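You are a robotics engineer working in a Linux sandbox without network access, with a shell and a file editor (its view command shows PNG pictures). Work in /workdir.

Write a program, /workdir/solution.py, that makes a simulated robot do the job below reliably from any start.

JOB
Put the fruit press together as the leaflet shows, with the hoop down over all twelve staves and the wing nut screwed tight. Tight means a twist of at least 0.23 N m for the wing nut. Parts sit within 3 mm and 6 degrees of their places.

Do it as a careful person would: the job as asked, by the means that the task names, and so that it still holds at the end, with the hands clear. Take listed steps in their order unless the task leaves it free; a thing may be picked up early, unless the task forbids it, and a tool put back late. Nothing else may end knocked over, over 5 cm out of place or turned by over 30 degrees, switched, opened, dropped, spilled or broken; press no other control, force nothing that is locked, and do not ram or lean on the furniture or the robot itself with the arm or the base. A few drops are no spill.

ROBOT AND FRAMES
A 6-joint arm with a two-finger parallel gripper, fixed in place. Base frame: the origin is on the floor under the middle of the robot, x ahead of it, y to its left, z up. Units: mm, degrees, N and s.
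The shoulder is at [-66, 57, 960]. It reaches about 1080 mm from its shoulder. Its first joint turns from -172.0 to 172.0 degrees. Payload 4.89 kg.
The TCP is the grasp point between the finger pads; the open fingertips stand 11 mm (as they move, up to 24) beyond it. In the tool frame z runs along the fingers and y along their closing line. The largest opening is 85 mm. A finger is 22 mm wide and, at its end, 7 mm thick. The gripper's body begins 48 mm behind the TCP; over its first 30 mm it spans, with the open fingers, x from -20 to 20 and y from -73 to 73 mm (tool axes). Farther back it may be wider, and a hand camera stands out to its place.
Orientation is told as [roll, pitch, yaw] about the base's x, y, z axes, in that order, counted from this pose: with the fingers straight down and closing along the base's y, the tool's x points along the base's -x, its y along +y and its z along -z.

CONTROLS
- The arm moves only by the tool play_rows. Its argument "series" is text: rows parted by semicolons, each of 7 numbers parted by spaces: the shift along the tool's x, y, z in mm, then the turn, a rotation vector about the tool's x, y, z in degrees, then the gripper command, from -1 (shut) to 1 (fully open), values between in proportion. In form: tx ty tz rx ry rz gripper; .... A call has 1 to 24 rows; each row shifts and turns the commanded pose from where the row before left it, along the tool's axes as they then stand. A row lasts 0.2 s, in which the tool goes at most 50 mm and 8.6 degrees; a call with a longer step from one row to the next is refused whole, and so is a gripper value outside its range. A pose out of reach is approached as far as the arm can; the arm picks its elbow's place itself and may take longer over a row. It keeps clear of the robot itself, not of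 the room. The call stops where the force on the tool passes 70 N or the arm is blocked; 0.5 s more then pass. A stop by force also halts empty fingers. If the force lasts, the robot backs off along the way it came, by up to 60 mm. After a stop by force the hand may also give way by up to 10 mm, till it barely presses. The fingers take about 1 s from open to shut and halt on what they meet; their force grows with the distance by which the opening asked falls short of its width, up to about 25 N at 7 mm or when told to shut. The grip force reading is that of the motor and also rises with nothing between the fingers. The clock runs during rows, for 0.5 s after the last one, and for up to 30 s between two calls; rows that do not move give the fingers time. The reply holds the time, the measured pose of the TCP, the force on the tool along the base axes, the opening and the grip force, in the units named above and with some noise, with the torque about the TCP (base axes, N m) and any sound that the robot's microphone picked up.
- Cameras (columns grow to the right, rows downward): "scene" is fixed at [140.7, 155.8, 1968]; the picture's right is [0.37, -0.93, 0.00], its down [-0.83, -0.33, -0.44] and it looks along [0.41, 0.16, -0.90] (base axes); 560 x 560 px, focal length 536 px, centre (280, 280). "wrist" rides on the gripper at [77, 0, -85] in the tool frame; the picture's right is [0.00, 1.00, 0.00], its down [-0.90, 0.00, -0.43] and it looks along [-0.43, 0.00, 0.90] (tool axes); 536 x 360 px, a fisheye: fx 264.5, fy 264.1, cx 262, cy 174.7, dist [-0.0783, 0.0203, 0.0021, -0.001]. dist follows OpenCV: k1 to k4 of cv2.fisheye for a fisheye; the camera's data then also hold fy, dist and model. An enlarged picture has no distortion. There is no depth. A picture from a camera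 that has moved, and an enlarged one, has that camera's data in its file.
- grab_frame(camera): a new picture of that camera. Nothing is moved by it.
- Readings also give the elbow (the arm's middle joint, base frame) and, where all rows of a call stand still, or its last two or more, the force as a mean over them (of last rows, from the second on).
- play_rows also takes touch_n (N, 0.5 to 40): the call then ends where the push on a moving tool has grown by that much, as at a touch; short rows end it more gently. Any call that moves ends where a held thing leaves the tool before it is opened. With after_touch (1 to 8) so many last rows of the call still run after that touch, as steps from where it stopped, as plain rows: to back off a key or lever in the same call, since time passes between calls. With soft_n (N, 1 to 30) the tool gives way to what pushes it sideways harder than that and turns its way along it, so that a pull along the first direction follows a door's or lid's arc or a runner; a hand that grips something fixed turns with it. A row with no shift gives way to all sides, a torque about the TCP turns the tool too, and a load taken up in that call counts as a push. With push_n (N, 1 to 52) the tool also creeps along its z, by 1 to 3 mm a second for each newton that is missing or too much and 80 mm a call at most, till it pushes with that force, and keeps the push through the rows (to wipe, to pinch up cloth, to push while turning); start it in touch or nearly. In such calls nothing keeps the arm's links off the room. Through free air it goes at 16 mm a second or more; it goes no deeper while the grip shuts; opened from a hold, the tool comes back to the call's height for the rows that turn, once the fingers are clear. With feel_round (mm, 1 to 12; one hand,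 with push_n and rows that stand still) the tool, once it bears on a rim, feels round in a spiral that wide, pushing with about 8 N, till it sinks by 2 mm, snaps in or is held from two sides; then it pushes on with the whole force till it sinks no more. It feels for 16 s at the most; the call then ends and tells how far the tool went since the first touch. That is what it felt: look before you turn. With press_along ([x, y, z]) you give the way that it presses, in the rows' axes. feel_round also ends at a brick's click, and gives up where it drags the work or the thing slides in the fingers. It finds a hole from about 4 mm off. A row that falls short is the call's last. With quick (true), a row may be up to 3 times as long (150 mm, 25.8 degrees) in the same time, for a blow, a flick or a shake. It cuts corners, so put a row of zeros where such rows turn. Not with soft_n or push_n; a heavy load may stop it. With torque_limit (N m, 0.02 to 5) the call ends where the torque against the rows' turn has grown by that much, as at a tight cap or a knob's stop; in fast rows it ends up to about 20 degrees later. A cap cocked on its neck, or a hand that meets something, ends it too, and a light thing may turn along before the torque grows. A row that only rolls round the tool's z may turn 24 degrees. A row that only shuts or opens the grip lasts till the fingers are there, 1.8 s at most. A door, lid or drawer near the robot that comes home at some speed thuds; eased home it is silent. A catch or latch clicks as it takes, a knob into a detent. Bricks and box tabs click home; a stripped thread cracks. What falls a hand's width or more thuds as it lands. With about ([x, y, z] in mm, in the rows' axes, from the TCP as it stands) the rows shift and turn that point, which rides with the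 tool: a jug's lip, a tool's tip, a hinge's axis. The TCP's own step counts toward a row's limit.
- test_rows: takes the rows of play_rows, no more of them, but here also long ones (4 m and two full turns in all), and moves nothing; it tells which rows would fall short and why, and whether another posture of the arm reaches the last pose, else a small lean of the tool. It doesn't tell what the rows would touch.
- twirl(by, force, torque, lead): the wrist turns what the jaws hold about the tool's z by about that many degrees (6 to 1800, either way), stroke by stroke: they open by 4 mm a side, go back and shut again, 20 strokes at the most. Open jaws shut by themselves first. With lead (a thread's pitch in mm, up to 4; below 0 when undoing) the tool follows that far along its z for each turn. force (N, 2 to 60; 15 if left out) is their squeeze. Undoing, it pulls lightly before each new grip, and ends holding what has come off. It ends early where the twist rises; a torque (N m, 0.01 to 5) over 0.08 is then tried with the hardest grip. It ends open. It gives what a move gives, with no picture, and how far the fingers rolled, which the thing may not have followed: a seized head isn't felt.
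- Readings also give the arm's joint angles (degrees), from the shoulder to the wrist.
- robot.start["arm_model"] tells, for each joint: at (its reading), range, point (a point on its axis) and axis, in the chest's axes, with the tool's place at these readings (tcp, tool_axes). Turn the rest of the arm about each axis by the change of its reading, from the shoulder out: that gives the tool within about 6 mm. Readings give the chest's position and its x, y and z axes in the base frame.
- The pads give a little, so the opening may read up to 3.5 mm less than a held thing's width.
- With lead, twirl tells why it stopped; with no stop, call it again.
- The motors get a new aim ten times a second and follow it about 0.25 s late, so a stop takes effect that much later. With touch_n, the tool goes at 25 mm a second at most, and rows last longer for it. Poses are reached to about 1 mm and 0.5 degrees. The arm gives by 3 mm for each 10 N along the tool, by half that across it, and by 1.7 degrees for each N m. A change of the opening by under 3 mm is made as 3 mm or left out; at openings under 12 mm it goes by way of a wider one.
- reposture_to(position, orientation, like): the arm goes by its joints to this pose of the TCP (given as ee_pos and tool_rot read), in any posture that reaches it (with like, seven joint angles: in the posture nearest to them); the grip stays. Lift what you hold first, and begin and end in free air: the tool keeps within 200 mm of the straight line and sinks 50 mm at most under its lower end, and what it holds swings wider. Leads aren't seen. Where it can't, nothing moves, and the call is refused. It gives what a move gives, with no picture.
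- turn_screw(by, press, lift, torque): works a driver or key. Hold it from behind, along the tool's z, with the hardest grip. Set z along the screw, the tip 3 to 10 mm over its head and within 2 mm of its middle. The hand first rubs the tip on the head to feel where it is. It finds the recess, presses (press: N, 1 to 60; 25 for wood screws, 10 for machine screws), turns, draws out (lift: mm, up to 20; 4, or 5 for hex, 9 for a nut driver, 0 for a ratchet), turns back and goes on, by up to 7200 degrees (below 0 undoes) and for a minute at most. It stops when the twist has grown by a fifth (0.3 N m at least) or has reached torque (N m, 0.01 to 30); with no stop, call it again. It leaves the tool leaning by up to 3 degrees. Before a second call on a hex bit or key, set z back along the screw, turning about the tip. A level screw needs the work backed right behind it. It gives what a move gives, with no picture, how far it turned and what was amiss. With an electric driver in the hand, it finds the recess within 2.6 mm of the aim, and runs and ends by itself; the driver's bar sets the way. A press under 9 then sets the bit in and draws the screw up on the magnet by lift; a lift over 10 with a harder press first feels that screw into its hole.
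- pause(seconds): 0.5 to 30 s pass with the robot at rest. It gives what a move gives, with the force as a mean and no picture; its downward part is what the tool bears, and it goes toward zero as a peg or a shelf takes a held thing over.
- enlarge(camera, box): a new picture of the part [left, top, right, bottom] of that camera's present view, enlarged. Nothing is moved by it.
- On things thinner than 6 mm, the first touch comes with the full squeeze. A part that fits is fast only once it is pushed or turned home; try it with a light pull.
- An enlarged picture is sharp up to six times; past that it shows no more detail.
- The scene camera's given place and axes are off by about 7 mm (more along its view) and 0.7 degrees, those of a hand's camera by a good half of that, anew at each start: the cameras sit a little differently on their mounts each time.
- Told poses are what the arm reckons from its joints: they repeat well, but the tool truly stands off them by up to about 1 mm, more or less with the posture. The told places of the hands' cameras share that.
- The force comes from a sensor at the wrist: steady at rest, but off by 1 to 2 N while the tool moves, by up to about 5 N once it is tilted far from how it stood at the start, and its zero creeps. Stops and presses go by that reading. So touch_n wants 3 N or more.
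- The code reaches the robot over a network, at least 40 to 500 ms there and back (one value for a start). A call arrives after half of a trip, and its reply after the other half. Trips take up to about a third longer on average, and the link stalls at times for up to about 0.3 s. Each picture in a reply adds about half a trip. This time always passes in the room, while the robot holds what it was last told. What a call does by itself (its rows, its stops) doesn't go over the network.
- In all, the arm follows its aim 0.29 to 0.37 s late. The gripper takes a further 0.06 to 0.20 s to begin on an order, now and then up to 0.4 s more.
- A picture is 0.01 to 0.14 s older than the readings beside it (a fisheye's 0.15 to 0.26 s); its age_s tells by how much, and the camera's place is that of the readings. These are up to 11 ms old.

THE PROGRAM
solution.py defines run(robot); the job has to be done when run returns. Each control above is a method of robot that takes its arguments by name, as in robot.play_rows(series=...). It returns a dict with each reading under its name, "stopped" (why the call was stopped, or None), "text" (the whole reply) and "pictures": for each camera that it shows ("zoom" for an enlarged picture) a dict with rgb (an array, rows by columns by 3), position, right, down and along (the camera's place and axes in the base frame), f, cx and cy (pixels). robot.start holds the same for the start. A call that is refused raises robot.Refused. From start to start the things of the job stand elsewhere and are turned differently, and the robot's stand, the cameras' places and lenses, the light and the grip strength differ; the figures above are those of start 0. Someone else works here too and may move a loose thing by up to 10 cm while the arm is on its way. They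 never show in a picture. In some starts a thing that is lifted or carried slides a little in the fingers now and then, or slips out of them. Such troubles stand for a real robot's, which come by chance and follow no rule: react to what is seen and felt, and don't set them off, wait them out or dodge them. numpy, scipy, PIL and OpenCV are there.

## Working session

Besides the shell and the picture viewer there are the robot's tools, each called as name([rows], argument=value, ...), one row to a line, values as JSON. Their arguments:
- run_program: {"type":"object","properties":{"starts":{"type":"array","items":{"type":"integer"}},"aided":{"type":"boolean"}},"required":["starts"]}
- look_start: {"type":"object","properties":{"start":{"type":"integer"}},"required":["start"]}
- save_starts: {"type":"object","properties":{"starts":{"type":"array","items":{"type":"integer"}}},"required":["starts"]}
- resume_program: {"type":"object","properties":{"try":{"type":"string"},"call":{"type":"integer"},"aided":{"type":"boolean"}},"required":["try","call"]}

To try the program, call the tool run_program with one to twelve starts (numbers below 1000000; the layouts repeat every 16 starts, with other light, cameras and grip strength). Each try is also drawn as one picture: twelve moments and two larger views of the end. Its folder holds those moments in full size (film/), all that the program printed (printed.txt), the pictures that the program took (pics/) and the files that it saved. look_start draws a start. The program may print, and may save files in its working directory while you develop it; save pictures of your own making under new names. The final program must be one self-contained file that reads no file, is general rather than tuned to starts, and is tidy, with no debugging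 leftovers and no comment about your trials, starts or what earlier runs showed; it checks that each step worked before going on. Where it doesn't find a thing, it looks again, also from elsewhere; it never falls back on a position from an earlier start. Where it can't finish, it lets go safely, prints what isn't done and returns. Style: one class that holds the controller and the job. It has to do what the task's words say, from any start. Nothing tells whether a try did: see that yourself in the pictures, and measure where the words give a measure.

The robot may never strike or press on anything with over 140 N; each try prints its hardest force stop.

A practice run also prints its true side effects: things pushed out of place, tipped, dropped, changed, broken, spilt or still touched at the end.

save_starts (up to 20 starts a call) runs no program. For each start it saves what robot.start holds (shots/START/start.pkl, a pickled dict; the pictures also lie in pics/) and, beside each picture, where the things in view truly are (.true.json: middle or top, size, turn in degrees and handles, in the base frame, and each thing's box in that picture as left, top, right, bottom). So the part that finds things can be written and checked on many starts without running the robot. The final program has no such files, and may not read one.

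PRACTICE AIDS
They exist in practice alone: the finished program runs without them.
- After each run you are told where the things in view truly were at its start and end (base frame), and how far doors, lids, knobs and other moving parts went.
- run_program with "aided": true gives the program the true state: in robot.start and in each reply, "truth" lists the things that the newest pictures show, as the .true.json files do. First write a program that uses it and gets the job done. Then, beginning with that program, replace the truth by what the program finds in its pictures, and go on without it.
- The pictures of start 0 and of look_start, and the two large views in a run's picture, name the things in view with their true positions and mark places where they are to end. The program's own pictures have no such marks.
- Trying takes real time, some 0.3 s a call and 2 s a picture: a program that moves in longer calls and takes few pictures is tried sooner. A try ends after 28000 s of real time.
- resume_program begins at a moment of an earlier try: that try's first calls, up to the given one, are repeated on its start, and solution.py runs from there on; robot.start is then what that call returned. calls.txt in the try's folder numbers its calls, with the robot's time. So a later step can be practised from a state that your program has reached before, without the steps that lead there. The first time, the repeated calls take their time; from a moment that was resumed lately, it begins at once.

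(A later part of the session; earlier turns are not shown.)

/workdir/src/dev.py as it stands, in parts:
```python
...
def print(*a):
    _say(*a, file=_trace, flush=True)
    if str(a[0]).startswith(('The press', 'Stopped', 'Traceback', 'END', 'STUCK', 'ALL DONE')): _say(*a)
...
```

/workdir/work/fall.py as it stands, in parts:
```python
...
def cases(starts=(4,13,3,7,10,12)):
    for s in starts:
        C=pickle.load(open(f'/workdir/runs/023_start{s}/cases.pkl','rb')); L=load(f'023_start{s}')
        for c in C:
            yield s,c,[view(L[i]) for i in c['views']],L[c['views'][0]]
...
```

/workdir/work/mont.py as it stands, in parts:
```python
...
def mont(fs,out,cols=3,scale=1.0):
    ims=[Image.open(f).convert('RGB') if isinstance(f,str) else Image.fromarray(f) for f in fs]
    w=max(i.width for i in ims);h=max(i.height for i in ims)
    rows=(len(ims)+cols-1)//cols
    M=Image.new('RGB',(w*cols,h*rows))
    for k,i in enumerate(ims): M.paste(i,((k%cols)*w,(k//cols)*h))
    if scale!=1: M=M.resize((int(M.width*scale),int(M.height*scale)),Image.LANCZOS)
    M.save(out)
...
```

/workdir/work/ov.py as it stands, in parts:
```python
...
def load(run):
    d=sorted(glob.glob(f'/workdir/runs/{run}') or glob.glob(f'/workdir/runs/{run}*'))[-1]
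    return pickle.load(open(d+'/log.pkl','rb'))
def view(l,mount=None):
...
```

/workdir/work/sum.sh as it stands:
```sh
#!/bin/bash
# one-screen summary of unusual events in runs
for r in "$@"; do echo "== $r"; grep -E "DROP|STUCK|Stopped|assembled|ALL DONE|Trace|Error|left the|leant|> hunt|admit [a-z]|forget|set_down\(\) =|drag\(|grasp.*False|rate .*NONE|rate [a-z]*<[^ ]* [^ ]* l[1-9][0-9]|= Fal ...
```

run_program(starts=[304,305,307,310,312,315], aided=true)

```text
start 304: the program ran to its end; ended at 921 s after 502 calls; force stops 0; side effects: press strainer was dropped, not set down; press ram was dropped, not set down; press hoop was dropped, not set down; press nut was dropped, not set down; press washer was dropped, not set down; picture: runs/028_start304/film.png
truly, at the start (base frame, mm): fruit press pan middle [609.0, 256.0, 1008.0], turned -96.0 degrees; beech stave middle [515.0, 612.0, 962.0], turned -90.0 degrees; beech stave middle [515.0, 555.0, 962.0], turned -90.0 degrees; beech stave middle [515.0, 498.0, 962.0], turned -90.0 degrees; beech stave middle [575.0, 612.0, 962.0], turned -90.0 degrees; beech stave middle [575.0, 555.0, 962.0], turned -90.0 degrees; beech stave middle [575.0, 498.0, 962.0], turned -90.0 degrees; beech stave middle [635.0, 612.0, 962.0], turned -90.0 degrees; beech stave middle [635.0, 555.0, 962.0], turned -90.0 degrees; beech stave middle [635.0, 498.0, 962.0], turned -90.0 degrees; beech stave middle [695.0, 612.0, 962.0], turned -90.0 degrees; beech stave middle [695.0, 555.0, 962.0], turned -90.0 degrees; beech stave middle [695.0, 498.0, 962.0], turned -90.0 degrees; strainer disc middle [478.0, 55.0, 919.0], turned -85.0 degrees; pressing ram middle [517.0, -93.0, 955.0], turned -90.0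 degrees; basket hoop middle [673.0, -71.0, 924.0], turned -90.0 degrees
truly, at the end (base frame, mm): fruit press pan middle [609.0, 256.0, 1008.0], turned -96.0 degrees; beech stave middle [515.0, 612.0, 962.0], turned -90.0 degrees; beech stave middle [515.0, 555.0, 962.0], turned -90.0 degrees; beech stave middle [515.0, 498.0, 962.0], turned -90.0 degrees; beech stave middle [575.0, 612.0, 962.0], turned -90.0 degrees; beech stave middle [575.0, 555.0, 962.0], turned -90.0 degrees; beech stave middle [575.0, 498.0, 962.0], turned -90.0 degrees; beech stave middle [635.0, 612.0, 962.0], turned -90.0 degrees; beech stave middle [635.0, 555.0, 962.0], turned -90.0 degrees; beech stave middle [635.0, 498.0, 962.0], turned -90.0 degrees; beech stave middle [695.0, 612.0, 962.0], turned -90.0 degrees; beech stave middle [695.0, 555.0, 962.0], turned -90.0 degrees; beech stave middle [695.0, 498.0, 962.0], turned -90.0 degrees; strainer disc middle [620.0, 254.0, 951.0], turned -42.0 degrees; pressing ram middle [682.0, 219.0, 985.0], turned -124.0 degrees; basket hoop middle [632.0, 120.0, 951.0], turned -152.0 degrees
END real 1284.1395146846771 sim 921.0 calls 502 pics 127 min j1 -42.5

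start 305: the program ran to its end; ended at 1034 s after 586 calls; force stops 0; side effects: press washer was dropped, not set down; press ram was dropped, not set down; press strainer was dropped, not set down; press nut was dropped, not set down; press hoop was dropped, not set down; picture: runs/028_start305/film.png
truly, at the start (base frame, mm): fruit press pan middle [570.0, 238.0, 1008.0], turned -93.0 degrees; beech stave middle [515.0, 612.0, 962.0], turned -90.0 degrees; beech stave middle [515.0, 555.0, 962.0], turned -90.0 degrees; beech stave middle [515.0, 498.0, 962.0], turned -90.0 degrees; beech stave middle [575.0, 612.0, 962.0], turned -90.0 degrees; beech stave middle [575.0, 555.0, 962.0], turned -90.0 degrees; beech stave middle [575.0, 498.0, 962.0], turned -90.0 degrees; beech stave middle [635.0, 612.0, 962.0], turned -90.0 degrees; beech stave middle [635.0, 555.0, 962.0], turned -90.0 degrees; beech stave middle [635.0, 498.0, 962.0], turned -90.0 degrees; beech stave middle [695.0, 612.0, 962.0], turned -90.0 degrees; beech stave middle [695.0, 555.0, 962.0], turned -90.0 degrees; beech stave middle [695.0, 498.0, 962.0], turned -90.0 degrees; strainer disc middle [517.0, 43.0, 919.0], turned -90.0 degrees; pressing ram middle [526.0, -102.0, 955.0], turned 77.0 degrees; basket hoop middle [673.0, -71.0, 924.0], turned -90.0 degrees
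truly, at the end (base frame, mm): fruit press pan middle [571.0, 238.0, 1008.0], turned -93.0 degrees; beech stave middle [515.0, 612.0, 962.0], turned -90.0 degrees; beech stave middle [515.0, 555.0, 962.0], turned -90.0 degrees; beech stave middle [515.0, 498.0, 962.0], turned -90.0 degrees; beech stave middle [575.0, 612.0, 962.0], turned -90.0 degrees; beech stave middle [575.0, 555.0, 962.0], turned -90.0 degrees; beech stave middle [575.0, 498.0, 962.0], turned -90.0 degrees; beech stave middle [635.0, 612.0, 962.0], turned -90.0 degrees; beech stave middle [635.0, 555.0, 962.0], turned -90.0 degrees; beech stave middle [635.0, 498.0, 962.0], turned -90.0 degrees; beech stave middle [695.0, 612.0, 962.0], turned -90.0 degrees; beech stave middle [695.0, 555.0, 962.0], turned -90.0 degrees; beech stave middle [695.0, 498.0, 962.0], turned -90.0 degrees; strainer disc middle [569.0, 184.0, 972.0], turned -57.0 degrees; pressing ram middle [570.0, 46.0, 955.0], turned 89.0 degrees; basket hoop middle [662.0, 140.0, 955.0], turned -86.0 degrees
STUCK gone
END real 1332.5442395210266 sim 1034.4 calls 586 pics 148 min j1 -49.1

start 307: the program ran to its end; ended at 803 s after 430 calls; force stops 0; side effects: press hoop was dropped, not set down; press strainer was dropped, not set down; press washer was dropped, not set down; press ram was dropped, not set down; press nut was dropped, not set down; picture: runs/028_start307/film.png
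truly, at the start (base frame, mm): fruit press pan middle [455.0, 350.0, 1008.0], turned -90.0 degrees; beech stave middle [365.0, 712.0, 962.0], turned -90.0 degrees; beech stave middle [365.0, 655.0, 962.0], turned -90.0 degrees; beech stave middle [365.0, 598.0, 962.0], turned -90.0 degrees; beech stave middle [425.0, 712.0, 962.0], turned -90.0 degrees; beech stave middle [425.0, 655.0, 962.0], turned -90.0 degrees; beech stave middle [425.0, 598.0, 962.0], turned -90.0 degrees; beech stave middle [485.0, 712.0, 962.0], turned -90.0 degrees; beech stave middle [485.0, 655.0, 962.0], turned -90.0 degrees; beech stave middle [485.0, 598.0, 962.0], turned -90.0 degrees; beech stave middle [545.0, 712.0, 962.0], turned -90.0 degrees; beech stave middle [545.0, 655.0, 962.0], turned -90.0 degrees; beech stave middle [545.0, 598.0, 962.0], turned -90.0 degrees; strainer disc middle [343.0, 162.0, 919.0], turned -157.0 degrees; pressing ram middle [338.0, -25.0, 955.0], turned -19.0 degrees; basket hoop middle [523.0, 29.0, 924.0], turned -90.0 degrees
truly, at the end (base frame, mm): fruit press pan middle [369.0, 333.0, 1008.0], turned -90.0 degrees; beech stave middle [365.0, 787.0, 919.0], turned 90.0 degrees; beech stave middle [365.0, 714.0, 942.0], turned -90.0 degrees; beech stave middle [365.0, 648.0, 942.0], turned -90.0 degrees; beech stave middle [425.0, 712.0, 962.0], turned -90.0 degrees; beech stave middle [425.0, 655.0, 962.0], turned -90.0 degrees; beech stave middle [425.0, 598.0, 962.0], turned -90.0 degrees; beech stave middle [485.0, 712.0, 962.0], turned -90.0 degrees; beech stave middle [485.0, 655.0, 962.0], turned -90.0 degrees; beech stave middle [485.0, 598.0, 962.0], turned -90.0 degrees; beech stave middle [545.0, 712.0, 962.0], turned -90.0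 degrees; beech stave middle [545.0, 655.0, 962.0], turned -90.0 degrees; beech stave middle [545.0, 598.0, 962.0], turned -90.0 degrees; strainer disc middle [380.0, 333.0, 1018.0], turned 113.0 degrees; pressing ram middle [366.0, 188.0, 955.0], turned 17.0 degrees; basket hoop middle [511.0, 208.0, 924.0], turned -45.0 degrees
END real 1129.9575889110565 sim 802.8 calls 430 pics 102 min j1 -69.7

start 310: the program ran to its end; ended at 801 s after 388 calls; force stops 1, the hardest at 70 N; side effects: press nut was dropped, not set down; press strainer was dropped, not set down; press ram was dropped, not set down; press washer was dropped, not set down; press hoop was dropped, not set down; picture: runs/028_start310/film.png
truly, at the start (base frame, mm): fruit press pan middle [572.0, 354.0, 1008.0], turned -176.0 degrees; beech stave middle [465.0, 712.0, 962.0], turned -90.0 degrees; beech stave middle [465.0, 655.0, 962.0], turned -90.0 degrees; beech stave middle [465.0, 598.0, 962.0], turned -90.0 degrees; beech stave middle [525.0, 712.0, 962.0], turned -90.0 degrees; beech stave middle [525.0, 655.0, 962.0], turned -90.0 degrees; beech stave middle [525.0, 598.0, 962.0], turned -90.0 degrees; beech stave middle [585.0, 712.0, 962.0], turned -90.0 degrees; beech stave middle [585.0, 655.0, 962.0], turned -90.0 degrees; beech stave middle [585.0, 598.0, 962.0], turned -90.0 degrees; beech stave middle [645.0, 712.0, 962.0], turned -90.0 degrees; beech stave middle [645.0, 655.0, 962.0], turned -90.0 degrees; beech stave middle [645.0, 598.0, 962.0], turned -90.0 degrees; strainer disc middle [434.0, 128.0, 919.0], turned -88.0 degrees; pressing ram middle [421.0, -26.0, 955.0], turned 11.0 degrees; basket hoop middle [623.0, 29.0, 924.0],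 turned -90.0 degrees
truly, at the end (base frame, mm): fruit press pan middle [572.0, 354.0, 1008.0], turned -177.0 degrees; beech stave middle [465.0, 712.0, 962.0], turned -90.0 degrees; beech stave middle [465.0, 655.0, 962.0], turned -90.0 degrees; beech stave middle [465.0, 598.0, 962.0], turned -90.0 degrees; beech stave middle [525.0, 712.0, 962.0], turned -90.0 degrees; beech stave middle [525.0, 655.0, 962.0], turned -90.0 degrees; beech stave middle [525.0, 598.0, 962.0], turned -90.0 degrees; beech stave middle [585.0, 712.0, 962.0], turned -90.0 degrees; beech stave middle [585.0, 639.0, 964.0], turned -91.0 degrees; beech stave middle [585.0, 598.0, 962.0], turned -90.0 degrees; beech stave middle [645.0, 712.0, 962.0], turned -91.0 degrees; beech stave middle [645.0, 655.0, 962.0], turned -89.0 degrees; beech stave middle [645.0, 598.0, 962.0], turned -90.0 degrees; strainer disc middle [533.0, 267.0, 953.0], turned -2.0 degrees; pressing ram middle [525.0, 146.0, 967.0], turned 9.0 degrees; basket hoop middle [569.0, 361.0, 974.0], turned -46.0 degrees
STUCK gone
END real 1150.2750465869904 sim 800.4 calls 388 pics 98 min j1 -41.1

start 312: the program ran to its end; ended at 1690 s after 772 calls; force stops 2, the hardest at 86 N; side effects: press nut was dropped, not set down; press washer was dropped, not set down; press hoop was dropped, not set down; press strainer was dropped, not set down; press ram was dropped, not set down; picture: runs/028_start312/film.png
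truly, at the start (base frame, mm): fruit press pan middle [549.0, 296.0, 1008.0], turned -94.0 degrees; beech stave middle [465.0, 662.0, 962.0], turned -90.0 degrees; beech stave middle [465.0, 605.0, 962.0], turned -90.0 degrees; beech stave middle [465.0, 548.0, 962.0], turned -90.0 degrees; beech stave middle [525.0, 662.0, 962.0], turned -90.0 degrees; beech stave middle [525.0, 605.0, 962.0], turned -90.0 degrees; beech stave middle [525.0, 548.0, 962.0], turned -90.0 degrees; beech stave middle [585.0, 662.0, 962.0], turned -90.0 degrees; beech stave middle [585.0, 605.0, 962.0], turned -90.0 degrees; beech stave middle [585.0, 548.0, 962.0], turned -90.0 degrees; beech stave middle [645.0, 662.0, 962.0], turned -90.0 degrees; beech stave middle [645.0, 605.0, 962.0], turned -90.0 degrees; beech stave middle [645.0, 548.0, 962.0], turned -90.0 degrees; strainer disc middle [467.0, 93.0, 919.0], turned -90.0 degrees; pressing ram middle [437.0, -73.0, 955.0], turned 137.0 degrees; basket hoop middle [623.0, -21.0, 924.0], turned -90.0 degrees
truly, at the end (base frame, mm): fruit press pan middle [549.0, 296.0, 1008.0], turned -94.0 degrees; beech stave middle [465.0, 662.0, 962.0], turned -90.0 degrees; beech stave middle [465.0, 605.0, 962.0], turned -90.0 degrees; beech stave middle [465.0, 548.0, 962.0], turned -90.0 degrees; beech stave middle [525.0, 662.0, 962.0], turned -90.0 degrees; beech stave middle [525.0, 605.0, 962.0], turned -90.0 degrees; beech stave middle [525.0, 548.0, 962.0], turned -90.0 degrees; beech stave middle [585.0, 662.0, 962.0], turned -90.0 degrees; beech stave middle [585.0, 605.0, 962.0], turned -90.0 degrees; beech stave middle [585.0, 548.0, 962.0], turned -90.0 degrees; beech stave middle [645.0, 662.0, 962.0], turned -90.0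 degrees; beech stave middle [645.0, 605.0, 962.0], turned -90.0 degrees; beech stave middle [645.0, 548.0, 962.0], turned -90.0 degrees; strainer disc middle [537.0, 166.0, 924.0], turned -66.0 degrees; pressing ram middle [530.0, 71.0, 955.0], turned 142.0 degrees; basket hoop middle [545.0, 272.0, 975.0], turned -79.0 degrees
END real 1889.042715549469 sim 1690.3 calls 772 pics 195 min j1 -40.2

start 315: the program ran to its end; ended at 730 s after 379 calls; force stops 0; side effects: press block on the floor; press washer was dropped, not set down; press ram was dropped, not set down; press hoop was dropped, not set down; press strainer was dropped, not set down; press nut was dropped, not set down; picture: runs/028_start315/film.png
truly, at the start (base frame, mm): fruit press pan middle [514.0, 338.0, 1008.0], turned -91.0 degrees; beech stave middle [415.0, 712.0, 962.0], turned -90.0 degrees; beech stave middle [415.0, 655.0, 962.0], turned -90.0 degrees; beech stave middle [415.0, 598.0, 962.0], turned -90.0 degrees; beech stave middle [475.0, 712.0, 962.0], turned -90.0 degrees; beech stave middle [475.0, 655.0, 962.0], turned -90.0 degrees; beech stave middle [475.0, 598.0, 962.0], turned -90.0 degrees; beech stave middle [535.0, 712.0, 962.0], turned -90.0 degrees; beech stave middle [535.0, 655.0, 962.0], turned -90.0 degrees; beech stave middle [535.0, 598.0, 962.0], turned -90.0 degrees; beech stave middle [595.0, 712.0, 962.0], turned -90.0 degrees; beech stave middle [595.0, 655.0, 962.0], turned -90.0 degrees; beech stave middle [595.0, 598.0, 962.0], turned -90.0 degrees; strainer disc middle [390.0, 135.0, 919.0], turned -168.0 degrees; pressing ram middle [419.0, -19.0, 955.0], turned -7.0 degrees; basket hoop middle [573.0, 29.0, 924.0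], turned -90.0 degrees
truly, at the end (base frame, mm): fruit press pan middle [514.0, 339.0, 1008.0], turned -92.0 degrees; beech stave middle [415.0, 712.0, 962.0], turned -90.0 degrees; beech stave middle [415.0, 655.0, 962.0], turned -90.0 degrees; beech stave middle [415.0, 598.0, 962.0], turned -90.0 degrees; beech stave middle [475.0, 712.0, 962.0], turned -90.0 degrees; beech stave middle [475.0, 655.0, 962.0], turned -90.0 degrees; beech stave middle [475.0, 598.0, 962.0], turned -90.0 degrees; beech stave middle [535.0, 712.0, 962.0], turned -90.0 degrees; beech stave middle [535.0, 655.0, 962.0], turned -90.0 degrees; beech stave middle [535.0, 598.0, 962.0], turned -90.0 degrees; beech stave middle [595.0, 712.0, 962.0], turned -90.0 degrees; beech stave middle [595.0, 655.0, 962.0], turned -90.0 degrees; beech stave middle [595.0, 598.0, 962.0], turned -90.0 degrees; strainer disc middle [427.0, 218.0, 917.0], turned -89.0 degrees; pressing ram middle [581.0, 67.0, 946.0], turned 25.0 degrees; basket hoop middle [501.0, 350.0, 973.0], turned -66.0 degrees
END real 1033.0399487018585 sim 729.6 calls 379 pics 91 min j1 -52.3
```

```bash
cd /workdir
cat > work/c28.py <<'E'
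import pickle,glob,numpy as np,collections
for kind in ('strainer','ram','hoop','block','washer','nut'):
    print('==',kind)
    for d in sorted(glob.glob('/workdir/runs/028_*')):
        C=pickle.load(open(d+'/cases.pkl','rb')); out=[]
        for c in C:
            if c['kind']!=kind: continue
            f=c['found']
            s=f"v{c['views'][0]}:"+(f"z{f[0][0][2,3]:.0f}l{np.degrees(np.arccos(min(1,f[0][0][2,2]))):.0f}s{f[0][1]:.2f}" if f else 'NONE')
            if kind in('strainer','ram','hoop') and c['truth']:
                t=c['truth'][0]; s+=f"(T z{t[1][2]:.0f} t{t[2]}"+(f" d{np.hypot(*(f[0][0][:2,3]-t[1][:2])):.0f}" if f else '')+")"
            out.append(s)
        print(d[-3:],' '.join(out))
E
python work/c28.py
```

```text
== strainer
304 v15:NONE(T z951 t0)
305 v15:NONE(T z972 t0)
307 v20:z909l0s0.51(T z919 t0 d2) v62:NONE(T z1019 t7)
310 v15:NONE(T z953 t171)
312 v15:z910l0s0.53(T z919 t0 d0) v113:NONE(T z931 t28)
315 v15:z909l0s0.56(T z919 t0 d0) v57:NONE(T z943 t29)
== ram
304 v21:z909l0s0.56(T z955 t0 d1) v62:NONE(T z986 t104)
305 v21:z909l0s0.74(T z955 t0 d1) v84:z909l0s0.76(T z955 t0 d2) v144:z909l0s0.74(T z955 t0 d2)
307 v26:z909l0s0.70(T z955 t0 d2) v68:z909l0s0.75(T z955 t0 d1) v92:NONE(T z968 t19)
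310 v21:NONE(T z967 t15)
312 v21:NONE(T z966 t11)
315 v21:z909l0s0.73(T z955 t0 d1) v63:NONE(T z946 t111)
== hoop
304 v33:NONE(T z960 t15)
305 v39:NONE(T z957 t28)
307 v38:z909l0s0.71(T z924 t0 d2) v80:z909l0s0.67(T z924 t0 d2) v98:z909l0s0.70(T z924 t0 d2)
310 v33:NONE(T z974 t14)
312 v51:NONE(T z975 t4)
315 v33:NONE(T z973 t14)
== block
304 v27:z909l0s0.57 v56:z909l0s0.56 v68:NONE v102:z909l0s0.36 v120:NONE
305 v33:NONE v78:NONE v91:z905l13s0.67 v138:NONE
307 v32:NONE v56:NONE v74:z909l0s0.70
310 v27:NONE
312 v45:z910l0s0.55 v69:NONE v138:z910l0s0.56 v150:z910l0s0.54 v156:NONE v188:NONE
315 v27:z906l15s0.65 v51:NONE v81:NONE v87:NONE
== washer
304 v39:z906l22s0.48 v74:NONE
305 v45:z899l0s0.65
307 v44:NONE
310 v39:NONE
312 v57:z900l0s0.57 v144:z900l0s0.59 v163:NONE
315 v39:NONE
== nut
304 v45:z909l0s0.48 v80:NONE
305 v51:NONE
307 v50:z908l0s0.62 v86:NONE
310 v45:z908l0s0.58 v88:z908l0s0.61 v94:NONE
312 v63:NONE
315 v45:NONE
```

```bash
cd /workdir/work; cat > c28v.py <<'E'
from ov import *
ims=[]
for kind in sys.argv[1].split(','):
    for d in sorted(glob.glob('/workdir/runs/028_*')):
        C=pickle.load(open(d+'/cases.pkl','rb')); L=pickle.load(open(d+'/log.pkl','rb'))
        for c in C:
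            if c['kind']==kind and not c['found']:
                im=cv2.resize(cv2.imdecode(L[c['views'][int(sys.argv[2])]]['png'],1),(400,400),interpolation=cv2.INTER_AREA)
                cv2.putText(im,f"{d[-3:]} {kind} v{c['views'][0]}",(5,18),0,.6,(0,0,255),2); ims.append(im)
mont(ims,'v.png',5)
E
python c28v.py strainer,ram,hoop 1
```

```text
(no output)
```

View /workdir/work/v.png

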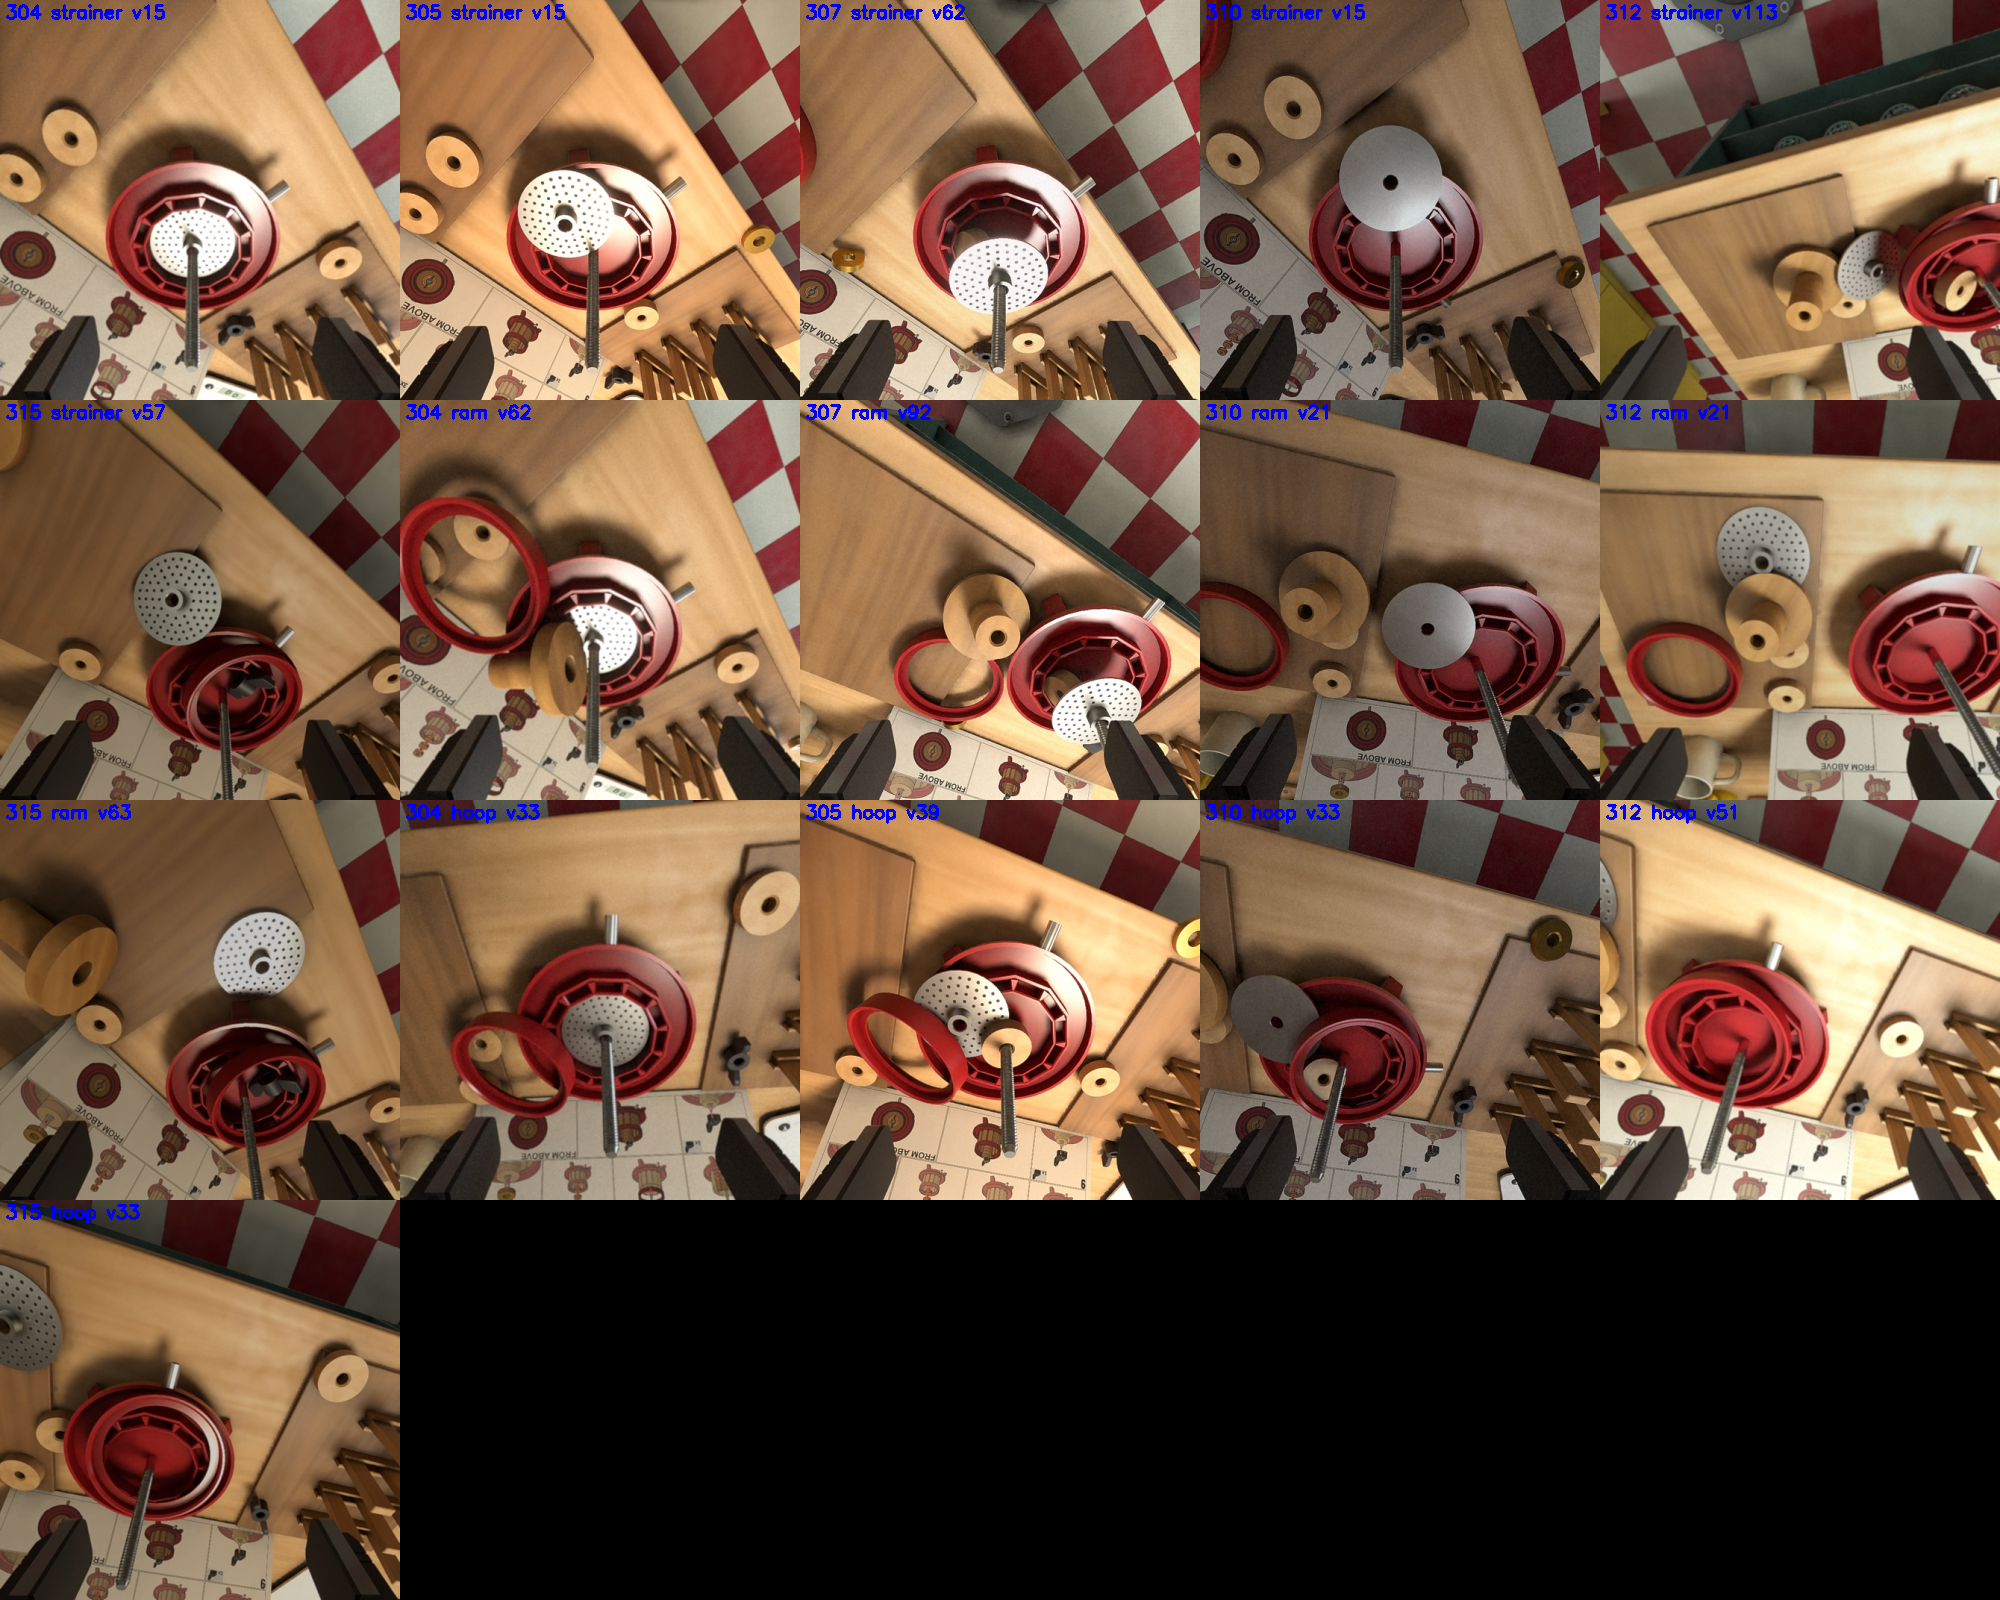

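```bash
cd /workdir/work; python c28v.py block,washer,nut 2
```

```text
(no output)
```

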